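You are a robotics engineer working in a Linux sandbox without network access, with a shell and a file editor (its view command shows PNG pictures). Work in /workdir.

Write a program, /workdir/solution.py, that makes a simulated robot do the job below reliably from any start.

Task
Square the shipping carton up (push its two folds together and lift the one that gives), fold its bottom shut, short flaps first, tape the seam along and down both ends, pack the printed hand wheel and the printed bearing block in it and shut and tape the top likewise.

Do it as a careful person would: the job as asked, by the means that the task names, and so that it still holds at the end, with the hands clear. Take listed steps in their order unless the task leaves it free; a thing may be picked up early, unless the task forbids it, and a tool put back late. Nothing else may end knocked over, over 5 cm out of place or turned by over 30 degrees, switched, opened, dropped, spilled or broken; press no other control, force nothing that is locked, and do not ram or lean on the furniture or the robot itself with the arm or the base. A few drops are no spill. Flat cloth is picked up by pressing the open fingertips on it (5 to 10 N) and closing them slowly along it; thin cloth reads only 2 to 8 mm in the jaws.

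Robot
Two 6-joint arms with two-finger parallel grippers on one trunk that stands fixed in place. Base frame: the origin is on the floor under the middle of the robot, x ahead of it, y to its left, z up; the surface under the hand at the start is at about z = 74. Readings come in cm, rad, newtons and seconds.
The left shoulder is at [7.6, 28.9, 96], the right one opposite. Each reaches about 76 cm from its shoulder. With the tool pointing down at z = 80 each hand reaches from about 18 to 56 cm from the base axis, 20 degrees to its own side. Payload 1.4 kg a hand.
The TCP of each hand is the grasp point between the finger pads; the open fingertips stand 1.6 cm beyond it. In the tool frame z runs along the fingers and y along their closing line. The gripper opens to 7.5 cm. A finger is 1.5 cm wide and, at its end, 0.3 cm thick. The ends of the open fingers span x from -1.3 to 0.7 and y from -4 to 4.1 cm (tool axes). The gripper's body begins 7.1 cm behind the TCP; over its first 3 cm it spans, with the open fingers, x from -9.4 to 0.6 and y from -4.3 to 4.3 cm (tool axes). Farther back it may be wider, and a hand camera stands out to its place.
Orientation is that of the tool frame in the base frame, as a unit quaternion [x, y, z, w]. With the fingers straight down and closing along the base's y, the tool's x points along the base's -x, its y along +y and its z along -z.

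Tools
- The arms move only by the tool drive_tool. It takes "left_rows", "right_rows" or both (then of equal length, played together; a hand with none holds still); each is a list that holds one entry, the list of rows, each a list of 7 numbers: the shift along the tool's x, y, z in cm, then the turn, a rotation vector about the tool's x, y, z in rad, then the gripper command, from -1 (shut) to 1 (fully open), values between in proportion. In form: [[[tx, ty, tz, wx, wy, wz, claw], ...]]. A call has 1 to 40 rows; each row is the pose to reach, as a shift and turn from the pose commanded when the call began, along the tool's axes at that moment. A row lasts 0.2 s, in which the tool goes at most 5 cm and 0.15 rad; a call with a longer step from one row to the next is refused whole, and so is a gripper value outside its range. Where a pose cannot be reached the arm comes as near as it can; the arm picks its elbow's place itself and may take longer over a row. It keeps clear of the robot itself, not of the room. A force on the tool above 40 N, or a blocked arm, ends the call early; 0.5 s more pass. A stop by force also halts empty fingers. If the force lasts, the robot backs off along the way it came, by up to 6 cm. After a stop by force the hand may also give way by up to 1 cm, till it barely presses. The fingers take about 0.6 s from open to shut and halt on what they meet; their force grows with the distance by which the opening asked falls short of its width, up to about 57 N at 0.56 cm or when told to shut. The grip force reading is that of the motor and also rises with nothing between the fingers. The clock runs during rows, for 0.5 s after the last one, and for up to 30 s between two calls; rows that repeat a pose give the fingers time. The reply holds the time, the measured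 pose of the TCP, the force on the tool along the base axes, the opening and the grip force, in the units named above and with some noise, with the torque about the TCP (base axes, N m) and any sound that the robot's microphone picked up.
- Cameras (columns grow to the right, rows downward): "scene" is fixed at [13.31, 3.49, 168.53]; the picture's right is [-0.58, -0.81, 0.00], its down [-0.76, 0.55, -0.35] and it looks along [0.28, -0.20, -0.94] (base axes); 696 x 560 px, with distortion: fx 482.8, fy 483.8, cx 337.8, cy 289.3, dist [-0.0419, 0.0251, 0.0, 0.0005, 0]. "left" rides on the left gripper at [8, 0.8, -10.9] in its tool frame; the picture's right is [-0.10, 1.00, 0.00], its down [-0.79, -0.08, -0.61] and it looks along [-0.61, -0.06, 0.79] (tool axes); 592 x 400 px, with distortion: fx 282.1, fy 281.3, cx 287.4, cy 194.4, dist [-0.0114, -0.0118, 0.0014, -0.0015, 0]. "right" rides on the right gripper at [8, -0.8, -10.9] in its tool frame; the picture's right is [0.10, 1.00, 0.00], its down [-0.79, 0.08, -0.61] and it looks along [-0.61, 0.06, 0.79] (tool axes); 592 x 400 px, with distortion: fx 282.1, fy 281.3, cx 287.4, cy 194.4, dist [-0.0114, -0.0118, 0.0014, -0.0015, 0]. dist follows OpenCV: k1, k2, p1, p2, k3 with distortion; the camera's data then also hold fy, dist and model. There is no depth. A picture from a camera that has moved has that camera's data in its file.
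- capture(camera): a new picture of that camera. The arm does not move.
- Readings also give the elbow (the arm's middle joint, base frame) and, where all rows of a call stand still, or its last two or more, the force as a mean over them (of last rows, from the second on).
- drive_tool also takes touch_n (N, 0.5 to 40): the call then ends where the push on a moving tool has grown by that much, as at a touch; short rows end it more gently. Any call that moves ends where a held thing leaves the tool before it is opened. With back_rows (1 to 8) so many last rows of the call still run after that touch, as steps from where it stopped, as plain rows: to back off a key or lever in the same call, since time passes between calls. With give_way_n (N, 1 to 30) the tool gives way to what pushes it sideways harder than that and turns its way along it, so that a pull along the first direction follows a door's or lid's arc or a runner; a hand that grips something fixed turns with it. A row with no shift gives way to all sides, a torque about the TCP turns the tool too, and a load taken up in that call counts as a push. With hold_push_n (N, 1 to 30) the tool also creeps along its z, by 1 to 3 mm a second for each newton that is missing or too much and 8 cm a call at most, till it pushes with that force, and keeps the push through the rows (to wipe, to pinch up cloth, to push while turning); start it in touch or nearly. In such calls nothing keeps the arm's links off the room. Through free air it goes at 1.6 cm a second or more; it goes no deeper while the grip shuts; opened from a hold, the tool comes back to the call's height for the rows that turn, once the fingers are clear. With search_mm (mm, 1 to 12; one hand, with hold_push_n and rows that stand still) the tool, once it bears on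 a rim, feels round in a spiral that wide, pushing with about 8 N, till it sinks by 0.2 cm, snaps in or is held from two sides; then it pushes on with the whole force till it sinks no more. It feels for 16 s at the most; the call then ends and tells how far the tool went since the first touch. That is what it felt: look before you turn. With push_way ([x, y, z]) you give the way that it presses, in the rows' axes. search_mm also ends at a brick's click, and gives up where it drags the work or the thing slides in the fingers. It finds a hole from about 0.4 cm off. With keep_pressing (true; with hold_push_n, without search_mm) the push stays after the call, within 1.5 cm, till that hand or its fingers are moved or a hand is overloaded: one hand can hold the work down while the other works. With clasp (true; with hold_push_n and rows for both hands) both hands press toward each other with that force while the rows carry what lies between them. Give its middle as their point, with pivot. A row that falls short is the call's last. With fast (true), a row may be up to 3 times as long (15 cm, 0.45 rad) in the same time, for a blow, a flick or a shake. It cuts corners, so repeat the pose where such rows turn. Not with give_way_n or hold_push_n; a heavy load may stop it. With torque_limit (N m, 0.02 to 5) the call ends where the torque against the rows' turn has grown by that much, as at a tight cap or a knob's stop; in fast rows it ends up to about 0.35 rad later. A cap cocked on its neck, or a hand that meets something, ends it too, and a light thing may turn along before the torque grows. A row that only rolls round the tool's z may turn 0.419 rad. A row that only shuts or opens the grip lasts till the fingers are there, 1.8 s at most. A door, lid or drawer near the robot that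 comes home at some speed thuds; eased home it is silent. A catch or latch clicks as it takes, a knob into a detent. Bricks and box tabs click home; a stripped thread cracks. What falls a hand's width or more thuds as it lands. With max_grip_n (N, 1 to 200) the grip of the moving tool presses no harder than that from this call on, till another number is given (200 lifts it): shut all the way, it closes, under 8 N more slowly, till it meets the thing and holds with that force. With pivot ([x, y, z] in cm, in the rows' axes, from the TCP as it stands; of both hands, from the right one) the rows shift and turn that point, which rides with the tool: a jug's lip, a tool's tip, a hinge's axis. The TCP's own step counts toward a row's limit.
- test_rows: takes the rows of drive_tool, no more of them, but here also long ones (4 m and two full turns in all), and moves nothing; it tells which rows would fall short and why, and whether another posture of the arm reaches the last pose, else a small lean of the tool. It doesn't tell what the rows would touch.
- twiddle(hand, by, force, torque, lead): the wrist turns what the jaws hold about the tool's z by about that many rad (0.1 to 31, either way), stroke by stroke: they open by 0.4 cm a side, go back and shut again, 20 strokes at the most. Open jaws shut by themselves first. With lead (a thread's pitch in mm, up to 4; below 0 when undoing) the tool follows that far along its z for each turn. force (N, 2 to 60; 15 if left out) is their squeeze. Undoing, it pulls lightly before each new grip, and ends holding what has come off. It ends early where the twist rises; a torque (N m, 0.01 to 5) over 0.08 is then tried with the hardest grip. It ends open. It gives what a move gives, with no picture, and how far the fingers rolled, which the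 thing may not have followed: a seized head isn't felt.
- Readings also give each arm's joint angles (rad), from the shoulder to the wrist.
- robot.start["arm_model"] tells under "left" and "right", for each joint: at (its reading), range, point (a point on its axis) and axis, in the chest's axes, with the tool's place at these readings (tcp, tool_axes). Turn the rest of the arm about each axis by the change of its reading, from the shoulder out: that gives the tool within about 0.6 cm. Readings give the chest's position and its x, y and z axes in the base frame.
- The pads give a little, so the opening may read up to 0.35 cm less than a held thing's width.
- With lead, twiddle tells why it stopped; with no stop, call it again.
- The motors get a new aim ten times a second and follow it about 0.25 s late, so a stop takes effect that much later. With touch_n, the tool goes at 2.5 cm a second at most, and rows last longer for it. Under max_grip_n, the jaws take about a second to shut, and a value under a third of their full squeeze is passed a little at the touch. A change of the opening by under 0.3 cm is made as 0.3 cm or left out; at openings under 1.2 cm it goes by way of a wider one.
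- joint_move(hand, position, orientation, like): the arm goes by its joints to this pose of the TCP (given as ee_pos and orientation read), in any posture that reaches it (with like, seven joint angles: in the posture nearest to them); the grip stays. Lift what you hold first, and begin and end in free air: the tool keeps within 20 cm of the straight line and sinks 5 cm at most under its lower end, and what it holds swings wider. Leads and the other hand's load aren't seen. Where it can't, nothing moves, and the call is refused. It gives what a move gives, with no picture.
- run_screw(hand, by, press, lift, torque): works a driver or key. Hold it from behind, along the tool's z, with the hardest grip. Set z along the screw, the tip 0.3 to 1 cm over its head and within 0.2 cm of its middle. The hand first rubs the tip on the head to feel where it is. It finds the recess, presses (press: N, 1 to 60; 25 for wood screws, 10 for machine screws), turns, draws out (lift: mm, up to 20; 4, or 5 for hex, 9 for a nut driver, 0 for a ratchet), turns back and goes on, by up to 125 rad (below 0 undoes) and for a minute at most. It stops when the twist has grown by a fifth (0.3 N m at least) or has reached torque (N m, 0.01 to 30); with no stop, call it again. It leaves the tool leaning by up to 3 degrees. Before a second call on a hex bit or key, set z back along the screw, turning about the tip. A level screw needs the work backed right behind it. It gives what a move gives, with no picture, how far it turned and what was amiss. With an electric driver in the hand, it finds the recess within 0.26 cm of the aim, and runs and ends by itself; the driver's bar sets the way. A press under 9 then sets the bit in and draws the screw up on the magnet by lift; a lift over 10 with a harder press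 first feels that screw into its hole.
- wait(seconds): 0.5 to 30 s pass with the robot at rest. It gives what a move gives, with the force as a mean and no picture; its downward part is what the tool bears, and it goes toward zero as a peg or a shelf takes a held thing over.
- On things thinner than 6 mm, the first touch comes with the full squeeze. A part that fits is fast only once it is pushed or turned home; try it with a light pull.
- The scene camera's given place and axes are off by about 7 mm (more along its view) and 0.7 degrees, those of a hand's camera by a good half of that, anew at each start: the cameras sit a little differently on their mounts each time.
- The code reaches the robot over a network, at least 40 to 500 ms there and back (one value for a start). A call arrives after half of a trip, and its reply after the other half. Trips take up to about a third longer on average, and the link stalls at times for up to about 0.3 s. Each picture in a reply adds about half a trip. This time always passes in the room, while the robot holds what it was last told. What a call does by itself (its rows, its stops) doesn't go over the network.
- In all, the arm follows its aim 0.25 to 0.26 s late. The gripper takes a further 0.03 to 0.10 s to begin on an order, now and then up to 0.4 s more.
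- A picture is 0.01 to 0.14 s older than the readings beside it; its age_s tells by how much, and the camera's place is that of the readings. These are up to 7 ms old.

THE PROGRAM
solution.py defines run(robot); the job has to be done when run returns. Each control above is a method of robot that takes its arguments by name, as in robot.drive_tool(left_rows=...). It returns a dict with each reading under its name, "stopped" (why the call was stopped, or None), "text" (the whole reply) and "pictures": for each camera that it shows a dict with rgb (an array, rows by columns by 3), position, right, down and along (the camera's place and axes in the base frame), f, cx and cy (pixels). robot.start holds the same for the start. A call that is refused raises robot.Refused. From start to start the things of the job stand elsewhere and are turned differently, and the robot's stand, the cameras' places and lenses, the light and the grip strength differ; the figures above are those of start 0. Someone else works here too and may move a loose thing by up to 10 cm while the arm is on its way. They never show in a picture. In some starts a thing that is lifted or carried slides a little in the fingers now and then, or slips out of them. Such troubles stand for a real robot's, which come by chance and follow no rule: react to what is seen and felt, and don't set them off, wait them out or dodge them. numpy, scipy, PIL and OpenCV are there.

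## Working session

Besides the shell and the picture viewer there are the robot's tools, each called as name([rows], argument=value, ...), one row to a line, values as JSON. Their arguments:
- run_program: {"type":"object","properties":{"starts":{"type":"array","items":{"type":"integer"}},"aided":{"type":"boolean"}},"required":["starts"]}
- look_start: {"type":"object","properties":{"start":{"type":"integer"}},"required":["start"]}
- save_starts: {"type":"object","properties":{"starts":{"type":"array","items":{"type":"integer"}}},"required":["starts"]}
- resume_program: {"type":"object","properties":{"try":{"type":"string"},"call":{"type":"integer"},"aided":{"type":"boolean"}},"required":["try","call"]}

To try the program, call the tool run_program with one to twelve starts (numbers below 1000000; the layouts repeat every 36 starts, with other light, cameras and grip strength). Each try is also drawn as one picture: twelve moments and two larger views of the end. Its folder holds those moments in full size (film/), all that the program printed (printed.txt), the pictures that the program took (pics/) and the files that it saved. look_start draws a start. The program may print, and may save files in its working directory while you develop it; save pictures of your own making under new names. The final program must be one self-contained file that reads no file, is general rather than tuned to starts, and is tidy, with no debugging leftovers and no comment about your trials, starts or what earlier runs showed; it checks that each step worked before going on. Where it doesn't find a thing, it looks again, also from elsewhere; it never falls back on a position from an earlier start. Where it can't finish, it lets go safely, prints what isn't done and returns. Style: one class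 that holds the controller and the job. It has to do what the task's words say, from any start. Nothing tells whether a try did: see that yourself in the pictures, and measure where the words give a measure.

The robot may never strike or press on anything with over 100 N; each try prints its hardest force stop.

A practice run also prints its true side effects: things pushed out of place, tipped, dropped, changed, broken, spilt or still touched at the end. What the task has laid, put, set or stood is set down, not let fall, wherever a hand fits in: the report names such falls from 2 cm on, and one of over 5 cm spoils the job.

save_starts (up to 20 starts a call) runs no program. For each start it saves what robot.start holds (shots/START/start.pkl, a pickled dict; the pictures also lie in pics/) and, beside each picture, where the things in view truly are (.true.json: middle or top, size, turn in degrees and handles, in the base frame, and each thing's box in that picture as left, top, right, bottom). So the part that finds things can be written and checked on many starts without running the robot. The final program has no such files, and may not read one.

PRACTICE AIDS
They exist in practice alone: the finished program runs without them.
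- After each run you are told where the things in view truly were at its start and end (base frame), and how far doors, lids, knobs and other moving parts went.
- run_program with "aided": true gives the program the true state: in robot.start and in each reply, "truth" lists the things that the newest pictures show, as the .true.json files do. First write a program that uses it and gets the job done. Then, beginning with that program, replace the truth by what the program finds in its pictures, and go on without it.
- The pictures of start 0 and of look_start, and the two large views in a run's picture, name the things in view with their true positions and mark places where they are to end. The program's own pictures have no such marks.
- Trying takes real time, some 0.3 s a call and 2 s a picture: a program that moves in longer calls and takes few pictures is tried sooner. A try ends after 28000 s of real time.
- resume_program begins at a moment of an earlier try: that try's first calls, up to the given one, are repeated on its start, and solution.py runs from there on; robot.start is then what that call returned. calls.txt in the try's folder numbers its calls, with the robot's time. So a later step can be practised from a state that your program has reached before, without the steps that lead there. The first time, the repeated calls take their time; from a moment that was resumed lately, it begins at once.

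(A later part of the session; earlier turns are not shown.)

View /tmp/m0.png

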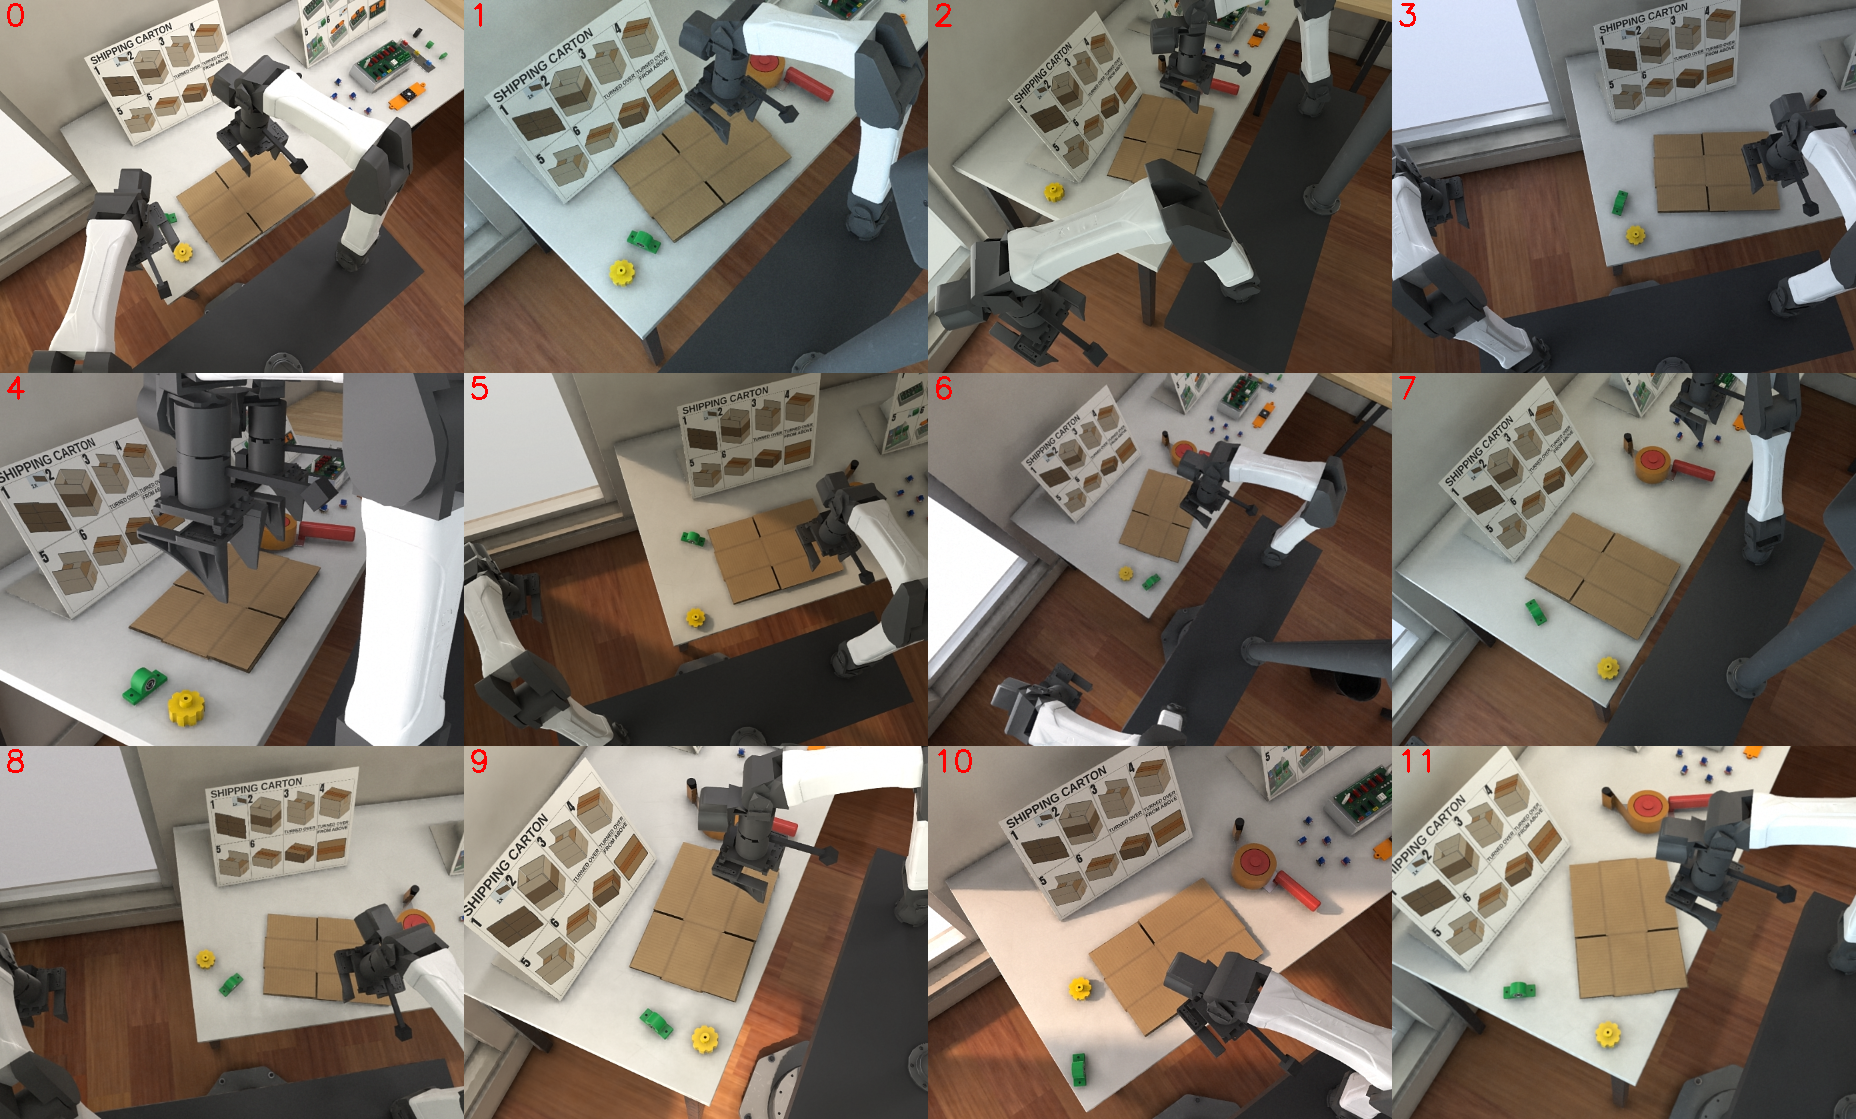

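View /tmp/m1.png

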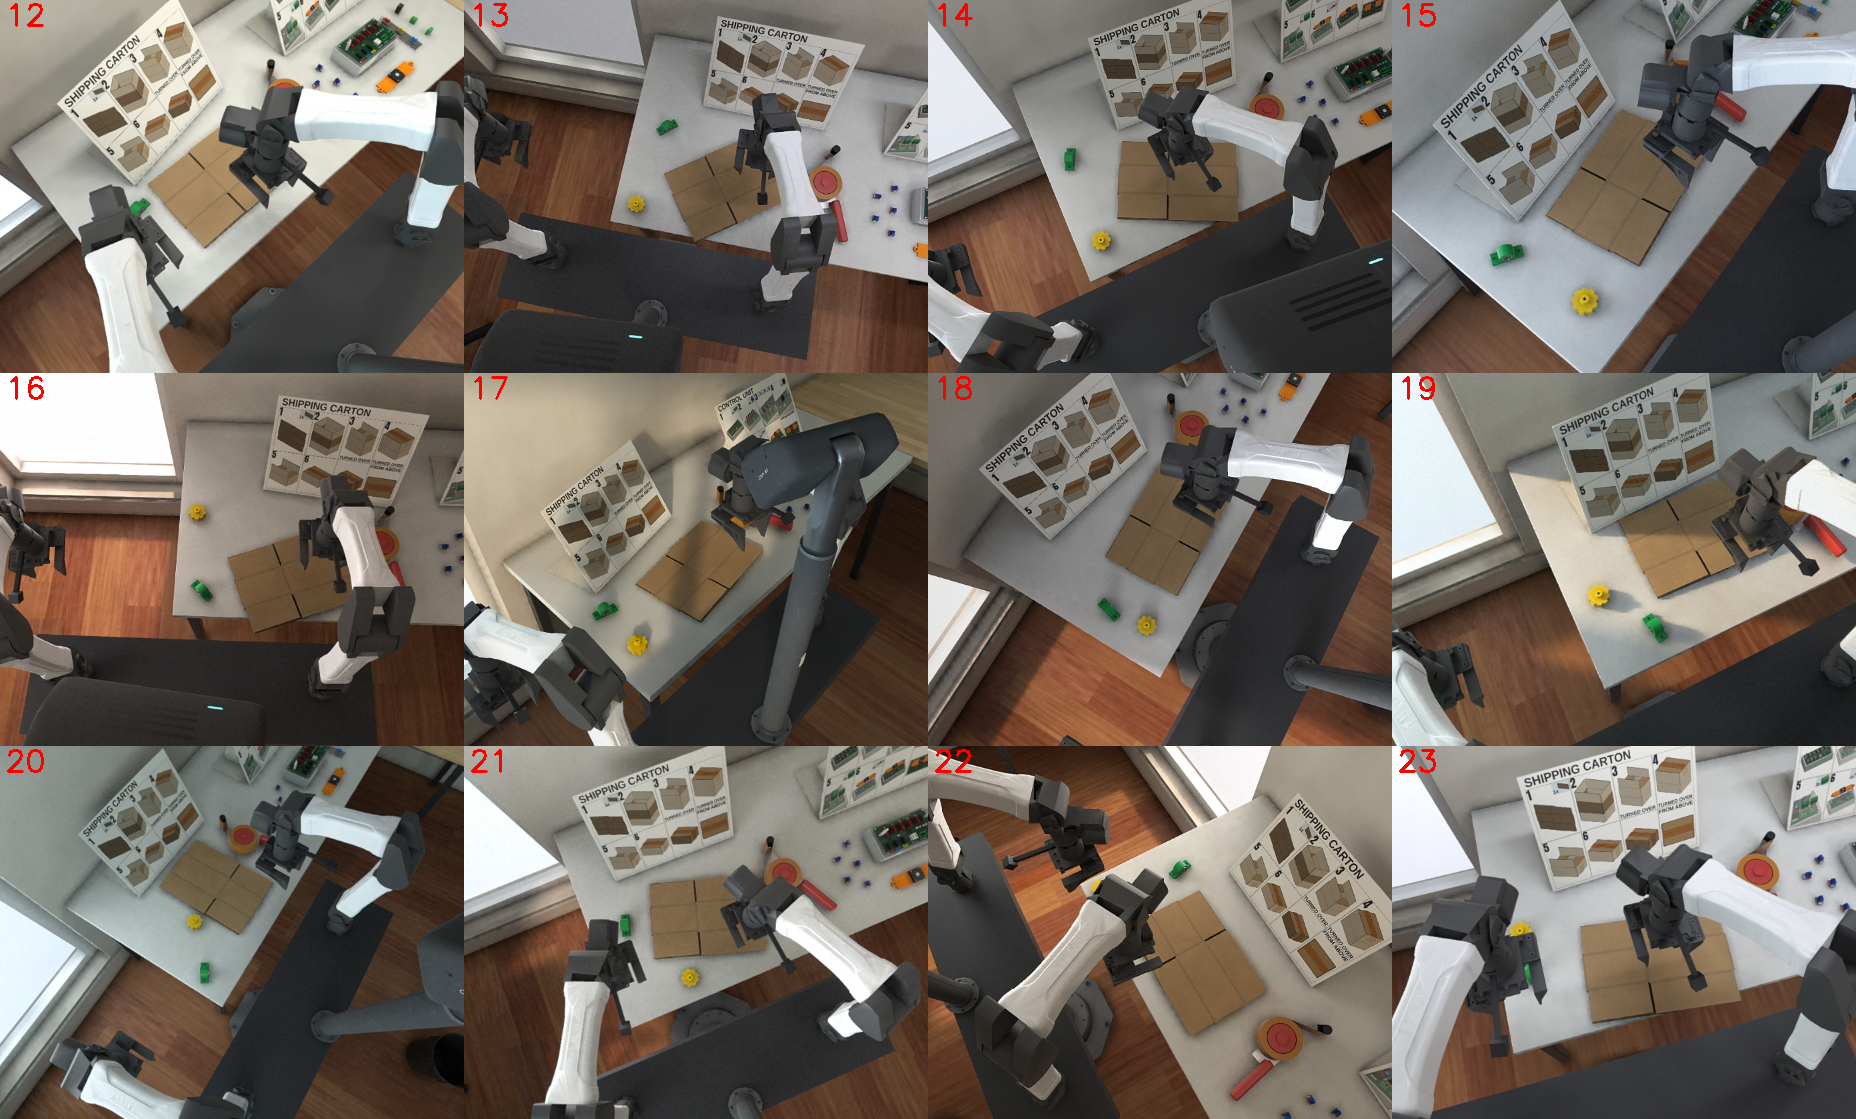

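View /tmp/m2.png

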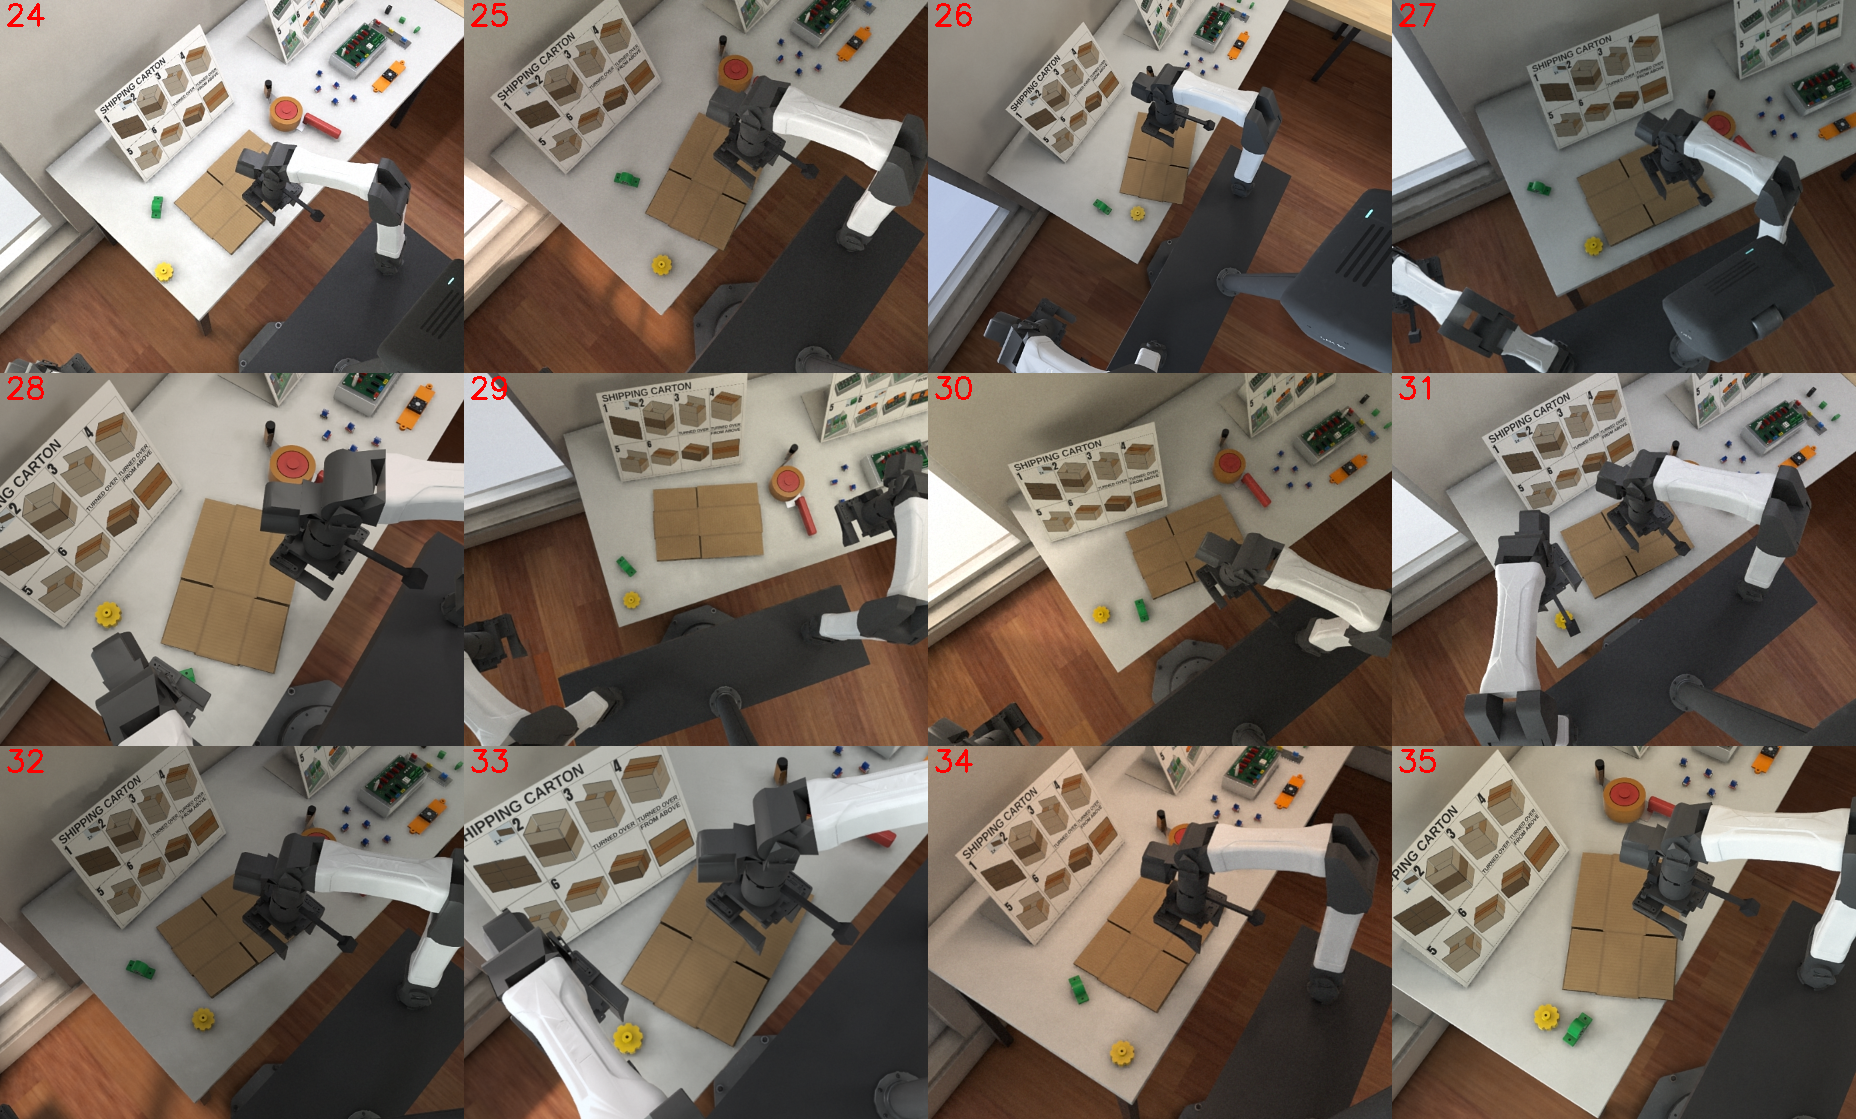

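```bash
mkdir -p /workdir/dev; cd /workdir; python3 - <<'E'
import pickle, numpy as np
from scipy.spatial.transform import Rotation as Rot
np.set_printoptions(precision=3,suppress=True,linewidth=150)
def fk(m,q):
    R=np.eye(3);t=np.zeros(3); pts=[];ax=[]
    for i in range(7):
        a=np.array(m['axis'][i]);p=np.array(m['point'][i])
        pts.append(R@p+t); ax.append(R@a)
        if not a.any(): continue
        Ri=Rot.from_rotvec(a/np.linalg.norm(a)*(q[i]-m['at'][i])).as_matrix()
        t=t+R@(p-Ri@p); R=R@Ri
    return R@np.array(m['tcp'])+t, R@np.array(m['tool_axes']).T,np.array(pts),np.array(ax)
for s in [0,1,7]:
  d=pickle.load(open(f'shots/{s}/start.pkl','rb'))
  for h in ['left','right']:
    m=d['arm_model'][h]
    p,R,pts,ax=fk(m,[0,0,0,np.pi/2,0,np.pi/2,0])
    print(s,h,p,R.round(3).tolist());
    if s==0: print(pts);print(ax)
E
```

```text
0 left [56.526 29.997 28.01 ] [[0.0, 0.0, 1.0], [0.0, 1.0, -0.0], [-1.0, 0.0, 0.0]]
[[ 6.    30.    -4.09 ]
 [ 7.997 29.996  0.   ]
 [ 7.997 29.996  0.   ]
 [ 7.998 30.001 26.4  ]
 [32.499 30.002 32.403]
 [39.895 30.005 36.35 ]
 [43.429 29.996 32.401]]
[[ 0.  0. -1.]
 [-0.  1.  0.]
 [ 0.  0.  0.]
 [-0.  1.  0.]
 [-0.  1.  0.]
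 [-0. -0.  1.]
 [-1.  0. -0.]]
0 right [ 56.528 -29.995  27.999] [[0.0, -0.0, 1.0], [-0.0, 1.0, 0.0], [-1.0, -0.0, 0.0]]
[[  6.    -30.     -4.09 ]
 [  8.002 -30.002  -0.   ]
 [  8.002 -30.002  -0.   ]
 [  7.996 -29.997  26.4  ]
 [ 32.499 -29.997  32.401]
 [ 39.904 -29.994  36.35 ]
 [ 43.429 -30.001  32.404]]
[[ 0.  0.  1.]
 [-0.  1.  0.]
 [ 0.  0.  0.]
 [-0.  1.  0.]
 [-0.  1.  0.]
 [ 0.  0. -1.]
 [ 1.  0.  0.]]
1 left [56.534 30.007 28.003] [[-0.0, -0.0, 1.0], [0.0, 1.0, 0.0], [-1.0, 0.0, -0.0]]
1 right [ 56.53  -29.997  27.993] [[-0.0, -0.0, 1.0], [0.0, 1.0, 0.0], [-1.0, 0.0, -0.0]]
7 left [56.527 30.006 27.996] [[-0.0, -0.0, 1.0], [-0.0, 1.0, 0.0], [-1.0, -0.0, -0.0]]
7 right [ 56.532 -30.002  28.003] [[0.0, 0.0, 1.0], [0.0, 1.0, -0.0], [-1.0, 0.0, 0.0]]
```

```bash
cd /workdir; python3 - <<'E'
import pickle, numpy as np, cv2
ims=[]
for s,box in [(7,(300,60,520,230)),(29,(420,80,590,260)),(10,(420,80,620,270)),(22,(430,380,630,550))]:
    d=pickle.load(open(f'shots/{s}/start.pkl','rb'))
    im=d['pictures']['scene']['rgb'][box[1]:box[3],box[0]:box[2],::-1]
    ims.append(cv2.resize(im,(700,620),interpolation=cv2.INTER_CUBIC))
cv2.imwrite('/tmp/a.png',np.vstack([np.hstack(ims[:2]),np.hstack(ims[2:])]))
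E
```

```text
(no output)
```

View /tmp/a.png

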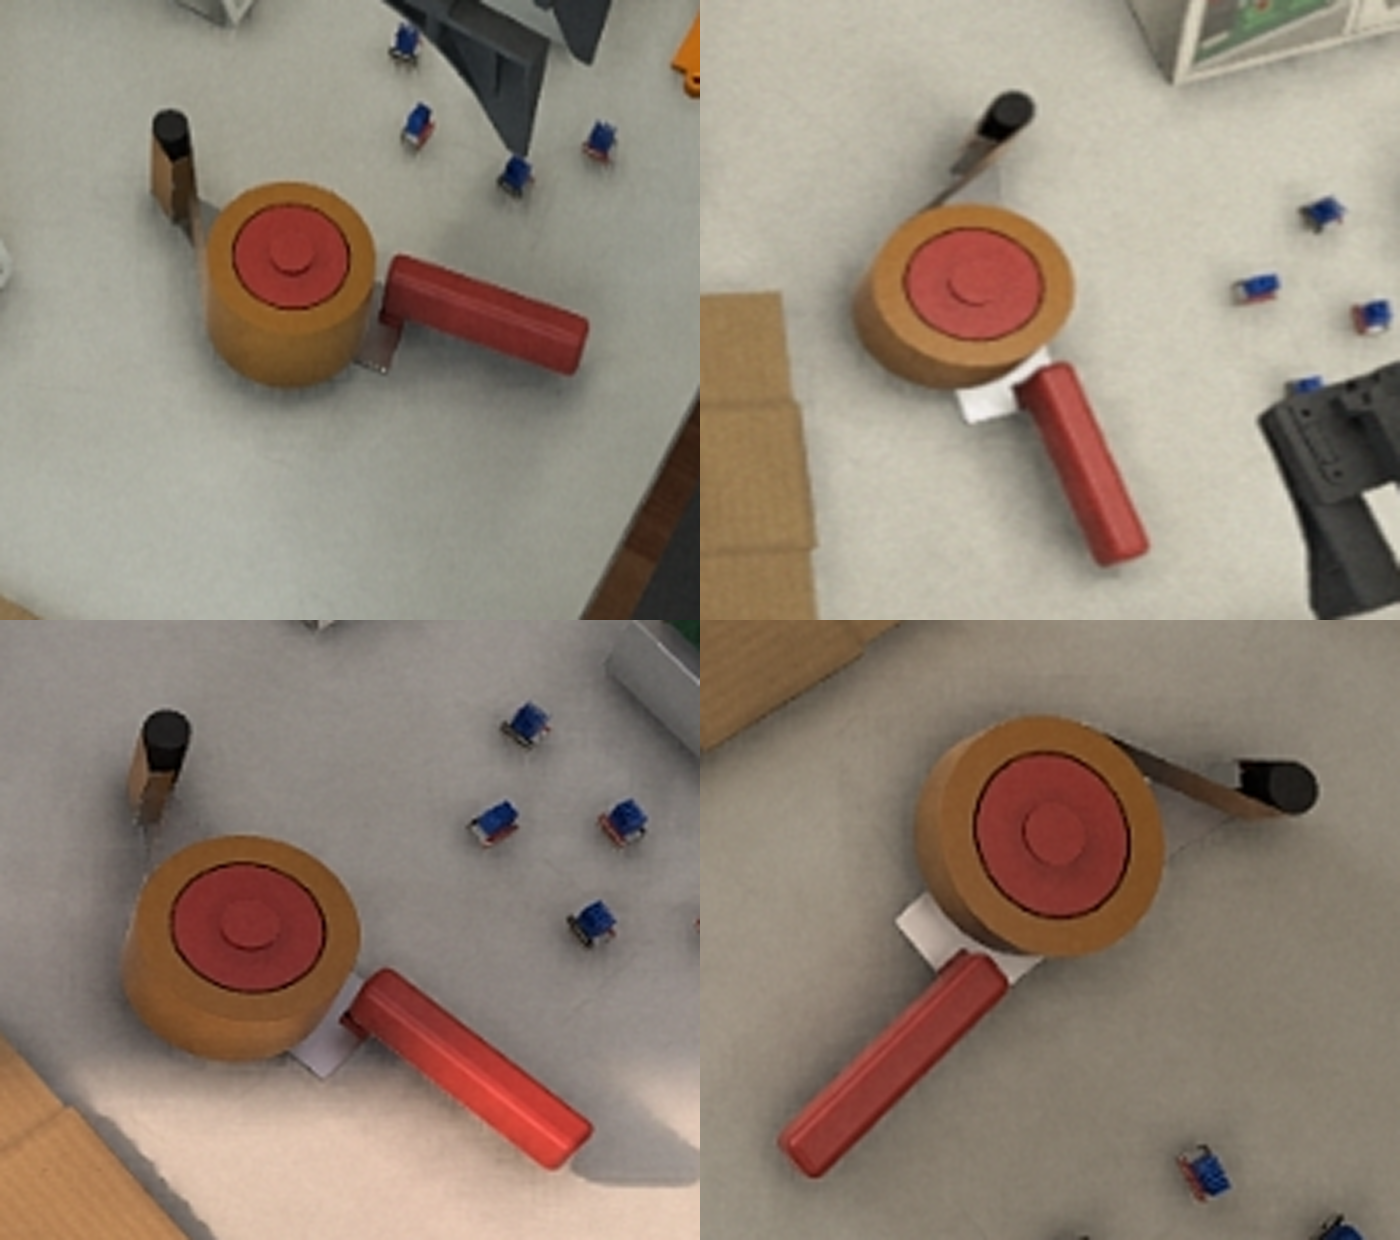

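```bash
cd /workdir; cat > dev/base.py <<'E'
import numpy as np, cv2, pickle
from scipy.spatial.transform import Rotation as Rot
np.set_printoptions(precision=2, suppress=True, linewidth=160)
HANDS = ("left", "right")
SIDE = {"left": 1.0, "right": -1.0}
LO = np.array([-2.583, -1.536, 0.035, -1.536, 0.035, -2.059])
HI = np.array([3.019, 2.059, 3.054, 1.536, 3.107, 2.059])
def V(*a): return np.array(a, float)
def unit(v):
    v = np.asarray(v, float); return v / np.linalg.norm(v)
def rot(axis, deg): return Rot.from_rotvec(unit(axis) * np.radians(deg)).as_matrix()
def Rz(d): return rot((0, 0, 1), d)
def Ry(d): return rot((0, 1, 0), d)
def Rx(d): return rot((1, 0, 0), d)
def frame(z, x=None, y=None):
    z = unit(z)
    if x is not None:
        x = np.asarray(x, float); x = unit(x - z * (x @ z)); y = np.cross(z, x)
    else:
        y = np.asarray(y, float); y = unit(y - z * (y @ z)); x = np.cross(y, z)
    return np.column_stack([x, y, z])
DOWN = frame((0, 0, -1), x=(-1, 0, 0))
def ik(hand, p, R):
    """joint angles and margin (rad) to the limits; negative when out of reach"""
    M = np.diag([1, -SIDE[hand], 1.0])
    p = M @ p; R = M @ R @ np.diag([1, -SIDE[hand], 1.0])
    w = p - 4.4 * R[:, 0] - 16.63 * R[:, 2] - V(6, -30, 96)
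    q1 = np.arctan2(w[1], w[0])
    A = Rz(-np.degrees(q1)) @ R
    z = A[:, 2]
    q5 = np.pi / 2 - np.arcsin(np.clip(z[1], -1, 1))
    best = None
    th0 = np.arctan2(-z[2], z[0])
    th = th0 if th0 > -np.pi / 2 else th0 + 2 * np.pi
    B = (Ry(np.degrees(th)) @ Rz(90 - np.degrees(q5))).T @ A
    q6 = np.arctan2(B[2, 1], B[1, 1])
    r = np.hypot(w[0], w[1]) - 2.0 - 7.4 * np.cos(th); h = w[2] + 7.4 * np.sin(th)
    a, b = 26.4, np.hypot(24.5, 6.0); d = np.hypot(r, h)
    c = (d * d - a * a - b * b) / (2 * a * b)
    bend = np.arccos(np.clip(c, -1, 1))
    q2 = np.arctan2(r, h) - np.arctan2(b * np.sin(bend), a + b * np.cos(bend))
    q3 = bend + np.arctan2(6.0, 24.5)
    q4 = th - q2 - (q3 - np.pi / 2)
    q = V(q1, q2, q3, q4, q5, q6)
    m = min((q - LO).min(), (HI - q).min(), (a + b - d) / 10)
    return q, m
def fk(hand, q):
    s = -SIDE[hand]; M = np.diag([1, s, 1.0]); D = np.degrees(q)
    R = Rz(D[0]); pts = [V(6, -30, 96)]; p = pts[0] + R @ V(2, 0, 0); pts.append(p)
    R = R @ Ry(D[1]); p = p + R @ V(0, 0, 26.4); pts.append(p)
    R = R @ Ry(D[2] - 90); p = p + R @ V(24.5, 0, 6); pts.append(p)
    R = R @ Ry(D[3]); p = p + R @ V(7.4, 0, 0); pts.append(p)
    R = R @ Rz(90 - D[4]) @ Rx(D[5]) @ np.array([[0, 0, 1], [0, 1, 0], [-1, 0, 0.]])
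    p = p + R @ V(4.4, 0, 16.63)
    return M @ p, M @ R @ M, np.array(pts) @ M
def camR(hand):
    s = SIDE[hand]
    return frame((-0.61, -0.06 * s, 0.79), x=(-0.10 * s, 1, 0)), V(8, 0.8 * s, -10.9)
def look_pose(hand, eye, target, right):
    Rc, pc = camR(hand)
    R = frame(np.asarray(target, float) - eye, x=right) @ Rc.T
    return np.asarray(eye, float) - R @ pc, R

class Base:
    def __init__(self, robot):
        self.robot = robot
        self.now = robot.start
        self.aim = {h: self.pose(h) for h in HANDS}
        self.claw = {h: self.now[h + "_width"] / 3.75 - 1 for h in HANDS}
        self.claw = {h: float(np.clip(c, -1, 1)) for h, c in self.claw.items()}
        self.n = 0
    def pose(self, h):
        return np.array(self.now[h + "_ee_pos"], float), Rot.from_quat(self.now[h + "_orientation"]).as_matrix()
    def force(self, h): return np.array(self.now[h + "_wrist_force"], float)
    def joints(self, h): return np.delete(np.array(self.now[h + "_joint angles"], float), 2)
    def log(self, tag=""):
        s = f"[{self.n}] {tag} t={self.now['time_s']} stop={self.now['stopped']}"
        for h in HANDS:
            p, R = self.pose(h); pa, Ra = self.aim[h]
            s += f"\n    {h[0]} p={p} e={p-pa} er={np.degrees(Rot.from_matrix(R@Ra.T).as_rotvec()).round(1)} F={self.force(h)} w={self.now[h+'_width']} g={self.now[h+'_grasp_force']}"
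        extra = [l for l in self.now["text"].split("\n") if l and not l.startswith(("left_", "right_", "time_s", "chest", "pictures"))]
        print(s, *extra)
    def path(self, ways, speed=3.0, turn=0.12, hold=0, tag="", **opt):
        """ways: {hand: [(p,R,claw)...]} equal length; straight lines between the poses"""
        cur = {h: (*self.aim[h], self.claw[h]) for h in ways}
        rows = {h: [] for h in ways}
        for k in range(len(next(iter(ways.values())))):
            nxt = {h: tuple(c if w is None else w for w, c in zip((list(ways[h][k]) + [None] * 3)[:3], cur[h])) for h in ways}
            dr = {h: Rot.from_matrix(cur[h][1].T @ nxt[h][1]).as_rotvec() for h in ways}
            n = int(max(1, *[np.ceil(max(np.linalg.norm(nxt[h][0] - cur[h][0]) / speed, np.linalg.norm(dr[h]) / turn)) for h in ways]))
            for h in ways:
                for i in range(1, n + 1):
                    f = i / n
                    rows[h].append((cur[h][0] + f * (nxt[h][0] - cur[h][0]), cur[h][1] @ Rot.from_rotvec(f * dr[h]).as_matrix(), cur[h][2] + f * (nxt[h][2] - cur[h][2])))
            cur = nxt
        for h in ways: rows[h] += [rows[h][-1]] * hold
        return self.play(rows, tag, **opt)
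    def play(self, rows, tag="", **opt):
        for h in rows:
            m = min(ik(h, p, R)[1] for p, R, c in rows[h])
            if m < 0: print("!! out of reach", h, tag, round(m, 3))
        total = len(next(iter(rows.values())))
        for a in range(0, total, 40):
            arg = {}
            for h in rows:
                p0, R0 = self.aim[h]
                arg[h + "_rows"] = [[[*map(float, R0.T @ (p - p0)), *map(float, Rot.from_matrix(R0.T @ R).as_rotvec()), float(c)] for p, R, c in rows[h][a:a + 40]]]
            self.now = self.robot.drive_tool(**arg, **opt); self.n += 1
            for h in rows:
                p, R, c = rows[h][a:a + 40][-1]
                self.aim[h] = (p, R); self.claw[h] = c
            self.log(tag)
            if self.now["stopped"]:
                for h in rows: self.aim[h] = self.pose(h)
                return False
        return True
    def go(self, h, p=None, R=None, claw=None, **kw):
        return self.path({h: [(None if p is None else np.asarray(p, float), R, claw)]}, **kw)
    def jm(self, h, p, R):
        q, m = ik(h, p, R)
        print("jm", h, p, q, round(m, 2))
        self.now = self.robot.joint_move(hand=h, position=list(map(float, p)), orientation=list(map(float, Rot.from_matrix(R).as_quat()))); self.n += 1
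        self.aim[h] = (np.asarray(p, float), R); self.log("jm")
    def shot(self, cam):
        r = self.robot.capture(camera=cam); self.n += 1
        self.now = {**self.now, **r}
        print(f"[{self.n}] shot {cam}")
        if "truth" in r: self.tell(r["truth"])
        return r["pictures"][cam]
    def tell(self, truth):
        things = truth["things"] if isinstance(truth, dict) else truth
        self.truth = {t["name"]: t for t in things}
        s = []
        for t in things:
            n = t["name"].replace("shipping carton", "C")
            if "now" in t: s.append(f"{n[2:]}={t['now']}")
            elif "centre" in t: s.append(f"{n}@{t['centre']} y{t.get('yaw')} t{t.get('tilt')}")
        print("      truth:", "; ".join(s))
E
cat > dev/mk.sh <<'E'
#!/bin/bash
cd /workdir; cat dev/base.py "$@" > solution.py; python3 -m py_compile solution.py
E
chmod +x dev/mk.sh
python3 - <<'E'
import sys; sys.path.insert(0,'/workdir/dev')
from base import *
for s in [0,1,7]:
  d=pickle.load(open(f'/workdir/shots/{s}/start.pkl','rb'))
  for h in HANDS:
    p=np.array(d[h+'_ee_pos']);R=Rot.from_quat(d[h+'_orientation']).as_matrix()
    q,m=ik(h,p,R); print(q,d[h+'_joint angles'],fk(h,q)[0],p, np.abs(fk(h,q)[1]-R).max())
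G=V(50,-55.5,77)
for h,e,t,r in [('right',V(45,-15,103),V(68,-15,88),V(0,-1,0)),('right',V(45,-15,103),V(68,-15,88),V(0,1,0)),('left',V(45,-15,103),V(68,-15,88),V(0,1,0)),('right',V(52,-55,100),V(52,-55,74),V(0,1,0)),('right',V(60,-53,96),V(60,-53,74),V(0,1,0)),('right',V(58,-36,88),V(59,-52,77),V(1,0,0)),('right',V(58,-72,88),V(59,-52,77),V(-1,0,0))]:
    p,R=look_pose(h,e,t,r); print(h,p,ik(h,p,R))
E
```

```text
[0.61 0.39 1.47 1.28 1.57 0.6 ] [0.606, 0.389, 0.0, 1.47, 1.279, 1.567, 0.602] [32.23  8.73 95.23] [32.23  8.73 95.23] 5.234528088760015e-16
[0.21 0.28 1.43 1.43 1.57 0.2 ] [0.208, 0.279, 0.0, 1.426, 1.433, 1.566, 0.204] [ 35.29 -22.84 100.01] [ 35.29 -22.84 100.01] 4.440892098500626e-16
[-0.42  0.45  1.39  1.3   1.58 -0.42] [-0.424, 0.449, 0.0, 1.389, 1.297, 1.58, -0.421] [36.92 46.1  95.04] [36.92 46.1  95.04] 4.440892098500626e-16
[0.14 0.28 1.61 1.25 1.57 0.14] [0.143, 0.286, 0.0, 1.609, 1.248, 1.574, 0.141] [ 35.79 -25.09  95.2 ] [ 35.79 -25.09  95.2 ] 7.771561172376096e-16
[-0.59  0.43  1.41  1.29  1.58 -0.59] [-0.593, 0.435, 0.0, 1.405, 1.297, 1.578, -0.59] [33.45 51.56 95.16] [33.45 51.56 95.16] 2.237793284010081e-16
[-0.65  0.42  1.42  1.29  1.58 -0.65] [-0.649, 0.424, 0.0, 1.421, 1.293, 1.578, -0.648] [ 31.93 -53.2   95.21] [ 31.93 -53.2   95.21] 4.440892098500626e-16
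right [ 56.52 -15.01  95.88] (array([ 0.42,  0.86,  2.19, -1.57,  1.99, -3.08]), np.float64(-1.0203620905903859))
right [ 56.16 -14.99  95.33] (array([0.29, 1.1 , 0.24, 1.48, 1.66, 0.37]), np.float64(-0.06166512862962677))
left [ 56.16 -15.01  95.33] (array([0.74, 1.21, 0.24, 1.44, 1.79, 0.81]), np.float64(-1.5008995892231725))
right [ 51.67 -54.99  86.46] (array([-0.41,  1.47,  0.24,  2.05,  1.81, -0.23]), np.float64(-1.5579509239063725))
right [ 59.67 -52.99  82.46] (array([-0.33,  1.53,  0.24,  2.  ,  1.77, -0.17]), np.float64(-2.2093379292693798))
right [ 58.71 -46.96  80.07] (array([-0.3 ,  1.41,  0.24,  1.36,  1.85,  1.31]), np.float64(-0.026192290991296118))
right [ 58.58 -60.31  81.19] (array([-0.56,  1.42,  0.24,  1.68,  1.21, -2.03]), np.float64(-1.0548612591708626))
```

```bash
cd /workdir; cat > /tmp/t.py <<'E'
import sys; sys.path.insert(0,'/workdir/dev')
from base import *
for h,e,t,r in [('right',V(42,-15,108),V(68,-15,88),V(0,1,0)),('right',V(36,-55,100),V(54,-55,74),V(0,1,0)),('right',V(46,-53,95),V(60,-53,76),V(0,1,0)),('right',V(48,-35,93),V(60,-53,77),V(1,.7,0)),('right',V(50,-38,90),V(61,-53,77),V(1,.7,0)),('right',V(45,-68,93),V(60,-53,77),V(-1,1,0))]:
    p,R=look_pose(h,e,t,r); print(h,p,ik(h,p,R))
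E
python3 /tmp/t.py; python3 -c "
import json
for s in [1,9,19]:
  for t in json.load(open(f'/workdir/shots/{s}/pics/000_scene.true.json'))['things']:
    if t['name'] in ('carton leaflet','red tape gun'): print(t)
"
```

```text
right [ 52.53 -14.99  99.48] (array([0.3 , 1.02, 0.24, 1.64, 1.65, 0.39]), np.float64(-0.13054857870541312))
right [ 43.44 -54.99  88.68] (array([-0.54,  1.07,  0.6 ,  1.52,  1.6 , -0.44]), np.float64(0.012593813142493637))
right [ 53.77 -52.99  83.9 ] (array([-0.42,  1.36,  0.24,  1.56,  1.58, -0.32]), np.float64(-0.5330474152202733))
right [ 53.94 -43.89  84.68] (array([-0.28,  0.92,  1.01,  1.01,  1.75,  0.77]), np.float64(0.3787534591784798))
right [ 56.47 -46.79  81.97] (array([-0.32,  1.08,  0.82,  0.99,  1.74,  0.7 ]), np.float64(0.21769200298037675))
right [ 52.49 -60.49  84.58] (array([-0.58,  1.33,  0.24,  1.52,  1.31, -1.26]), np.float64(-0.35869175666063813))
{'name': 'carton leaflet', 'centre': [68.3, -14.8, 87.3], 'size': [42.0, 19.3, 26.5], 'yaw': -91.0, 'tilt': 0, 'foot_top_z': [74.0, 100.5], 'box': [30, -5, 336, 307]}
{'name': 'red tape gun', 'centre': [46.8, -55.9, 76.9], 'size': [30.7, 12.5, 5.8], 'yaw': 6.0, 'tilt': 0, 'foot_top_z': [74.0, 79.8], 'handles': [[37.7, -58.5, 76.9]], 'box': [422, 81, 555, 153]}
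{'name': 'red tape gun', 'centre': [50.2, -45.8, 76.9], 'size': [30.7, 12.5, 5.8], 'yaw': 2.0, 'tilt': 0, 'foot_top_z': [74.0, 79.8], 'handles': [[40.9, -47.8, 76.9]], 'box': [334, 48, 501, 141]}
{'name': 'carton leaflet', 'centre': [75.4, -8.4, 87.3], 'size': [42.0, 19.3, 26.5], 'yaw': -94.0, 'tilt': 0, 'foot_top_z': [74.0, 100.5], 'box': [-18, 16, 290, 384]}
{'name': 'red tape gun', 'centre': [43.8, -50.8, 76.9], 'size': [30.7, 12.5, 5.8], 'yaw': 5.0, 'tilt': 0, 'foot_top_z': [74.0, 79.8], 'handles': [[34.6, -53.3, 76.9]], 'box': [579, 199, 682, 277]}
{'name': 'carton leaflet', 'centre': [74.1, -18.4, 87.3], 'size': [42.0, 19.3, 26.5], 'yaw': -85.0, 'tilt': 0, 'foot_top_z': [74.0, 100.5], 'box': [240, -4, 492, 241]}
```

```bash
cd /workdir; cat > dev/e1.py <<'E'
def run(robot):
    b = Base(robot)
    print(robot.start.get("truth"))
    print([m for m in dir(robot) if not m.startswith('_')])
    b.go("right", V(34,-10,100))
    print(b.now["text"]); print(b.now.keys(), b.now["pictures"].keys())
    for h,e,t,r in [('right',V(40,-8,108),V(67,-3,90),V(0,1,0)),('right',V(42,-12,104),V(63,-12,88),V(0,1,0)),('right',V(31,-35,100),V(47,-35,74),V(0,1,0)),('right',V(44,-32,93),V(58,-32,76),V(0,1,0)),('right',V(47,-16,91),V(58,-32,77),V(1,.7,0)),('right',V(50,-17,88),V(58,-29,77),V(1,.7,0)),('right',V(44,-46,93),V(58,-32,77),V(-1,1,0))]:
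        p,R=look_pose(h,e,t,r)
        print(ik(h,p,R))
        b.path({h:[(b.aim[h][0]+V(0,0,3),None,None),(p+V(0,0,3),R,1),(p,R,1)]},hold=2)
        b.shot(h)
    b.go("right", V(30,-50,105), DOWN)
    b.shot("scene")
E
dev/mk.sh dev/e1.py
```

```text
(no output)
```

run_program(starts=[2], aided=true)

```text
start 2: the program ran to its end; ended at 8 s after 17 calls; force stops 0; side effects: none; picture: runs/004_start2/film.png
truly, at the start (base frame, cm): shipping carton middle [40.9, -0.9, 74.2], turned -79.0 degrees; printed hand wheel middle [60.6, 23.9, 75.5], turned 101.0 degrees; shipping carton inside top [36.7, -1.8, 81.8], turned -79.0 degrees; printed bearing block middle [36.4, 21.2, 75.7], turned 141.0 degrees; shipping carton front bottom flap middle [32.4, -2.6, 74.2], turned to 0.0 degrees (shut 90.0, open 0.0); shipping carton back bottom flap middle [35.3, -17.3, 75.1], turned to 0.0 degrees (shut 90.0, open 0.0); shipping carton left bottom flap middle [32.2, 0.4, 74.8], turned to 0.0 degrees (shut 90.0, open 0.0); shipping carton back wall middle [43.8, -15.6, 75.1], turned to 178.0 degrees (shut 90.0, open 0.0); shipping carton left wall middle [40.3, 2.0, 74.8], turned to 2.0 degrees (shut 90.0, open 0.0); shipping carton front top flap middle [49.3, 0.8, 74.2], turned to 0.0 degrees (shut 90.0, open 0.0); shipping carton left top flap middle [48.3, 3.7, 74.8], turned to 0.0 degrees (shut 90.0, open 0.0); shipping carton back top flap middle [52.3, -13.9, 75.1], turned to 0.0 degrees (shut 90.0, open 0.0); red tape gun middle [44.3, -34.9, 76.9], turned 5.0 degrees; carton leaflet middle [67.1, -2.8, 87.3], turned -87.0 degrees
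truly, at the end (base frame, cm): shipping carton middle [40.9, -0.9, 74.2], turned -79.0 degrees; printed hand wheel middle [60.6, 23.9, 75.5], turned 101.0 degrees; shipping carton inside top [36.7, -1.8, 81.8], turned -79.0 degrees; printed bearing block middle [36.4, 21.2, 75.7], turned 141.0 degrees; shipping carton back bottom flap middle [35.3, -17.3, 75.1], turned to 0.0 degrees (shut 90.0, open 0.0); shipping carton front bottom flap middle [32.4, -2.6, 74.2], turned to 0.0 degrees (shut 90.0, open 0.0); shipping carton left bottom flap middle [32.2, 0.4, 74.8], turned to 0.0 degrees (shut 90.0, open 0.0); shipping carton back wall middle [43.8, -15.6, 75.1], turned to 178.0 degrees (shut 90.0, open 0.0); shipping carton left wall middle [40.3, 2.0, 74.8], turned to 2.0 degrees (shut 90.0, open 0.0); shipping carton back top flap middle [52.3, -13.9, 75.1], turned to 0.0 degrees (shut 90.0, open 0.0); shipping carton front top flap middle [49.3, 0.8, 74.2], turned to 0.0 degrees (shut 90.0, open 0.0); shipping carton left top flap middle [48.3, 3.7, 74.8], turned to 0.0 degrees (shut 90.0, open 0.0); red tape gun middle [44.3, -34.9, 76.9], turned 5.0 degrees; carton leaflet middle [67.1, -2.8, 87.3], turned -87.0 degrees
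truly, parts that move: shipping carton front bottom flap turns from 90 (shut) to 0 (open) degrees: 0 at the start, 0 to 0 on the way, 0 at the end; shipping carton back bottom flap turns from 90 (shut) to 0 (open) degrees: 0 at the start, 0 to 0 on the way, 0 at the end; shipping carton left bottom flap turns from 90 (shut) to 0 (open) degrees: 0 at the start, 0 to 0 on the way, 0 at the end; shipping carton back wall turns from 90 (shut) to 0 (open) degrees: 178 at the start, 178 to 178 on the way, 178 at the end; shipping carton left wall turns from 90 (shut) to 0 (open) degrees: 2 at the start, 2 to 2 on the way, 2 at the end; shipping carton front top flap turns from 90 (shut) to 0 (open) degrees: 0 at the start, 0 to 0 on the way, 0 at the end; shipping carton left top flap turns from 90 (shut) to 0 (open) degrees: 0 at the start, 0 to 0 on the way, 0 at the end; shipping carton back top flap turns from 90 (shut) to 0 (open) degrees: 0 at the start, 0 to 0 on the way, 0 at the end
33.81 -10.15 101.66] e=[-22.06  15.64  22.13] er=[ 7.4 12.4 61.2] F=[-0.3  0.  -0.4] w=7.5 g=0.0 right hand out of reach, approached as far as the arm can: row 1 (row 1: joint 4 at its end (1 is at the shoulder); short by 2.9 cm and 0.0 rad) right joints allow a turn about the tool's z of: [1.396, -0.349]
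[13] shot right
      truth: C@[40.9, -0.9, 74.2] y-79.0 t0; printed hand wheel@[60.6, 23.9, 75.5] y101.0 t0; printed bearing block@[36.4, 21.2, 75.7] y141.0 t0; back bottom flap=0.0; front bottom flap=0.0; left bottom flap=0.0; back wall=178.0; left wall=2.0; back top flap=0.0; front top flap=0.0; left top flap=0.0; red tape gun@[44.3, -34.9, 76.9] y5.0 t0; carton leaflet@[67.1, -2.8, 87.3] y-87.0 t0
(array([-0.19,  0.81,  1.22,  0.98,  1.38, -0.86]), np.float64(0.5533481056890132))
[14]  t=7.4 stop=None
    l p=[28.92 56.38 95.31] e=[-0.01  0.01  0.  ] er=[0. 0. 0.] F=[-0.3 -0.5  0.4] w=7.5 g=0.1
    r p=[ 33.82 -10.21 101.84] e=[-17.47  28.48  17.61] er=[ -4.3  11.3 -39.1] F=[0.8 0.6 1.2] w=7.5 g=0.1 right hand out of reach, approached as far as the arm can: row 1 (row 1: joint 4 at its end (1 is at the shoulder); short by 3.0 cm and 0.0 rad) right joints allow a turn about the tool's z of: [1.396, -0.349]
[15] shot right
      truth: C@[40.9, -0.9, 74.2] y-79.0 t0; printed hand wheel@[60.6, 23.9, 75.5] y101.0 t0; printed bearing block@[36.4, 21.2, 75.7] y141.0 t0; back bottom flap=0.0; front bottom flap=0.0; left bottom flap=0.0; back wall=178.0; left wall=2.0; back top flap=0.0; front top flap=0.0; left top flap=0.0; red tape gun@[44.3, -34.9, 76.9] y5.0 t0; carton leaflet@[67.1, -2.8, 87.3] y-87.0 t0
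!! out of reach right  -0.124
[16]  t=8.3 stop=None
    l p=[28.92 56.38 95.3 ] e=[-0.01  0.01 -0.01] er=[0. 0. 0.] F=[ 0.2 -0.3  0.2] w=7.5 g=0.0
    r p=[ 33.64 -10.2  101.98] e=[ 3.64 39.8  -3.02] er=[ 1.  -1.3 -0.5] F=[2.6 2.1 1.1] w=7.5 g=0.1 right hand out of reach, approached as far as the arm can: row 1 (row 1: joint 4 at its end (1 is at the shoulder); short by 2.6 cm and 0.052 rad) right joints allow a turn about the tool's z of: [1.396, -0.349]
[17] shot scene
      truth: C@[40.9, -0.9, 74.2] y-79.0 t0; printed hand wheel@[60.6, 23.9, 75.5] y101.0 t0; printed bearing block@[36.4, 21.2, 75.7] y141.0 t0; back bottom flap=0.0; front bottom flap=0.0; left bottom flap=0.0; back wall=178.0; left wall=2.0; back top flap=0.0; front top flap=0.0; left top flap=0.0; red tape gun@[44.3, -34.9, 76.9] y5.0 t0; carton leaflet@[67.1, -2.8, 87.3] y-87.0 t0
```

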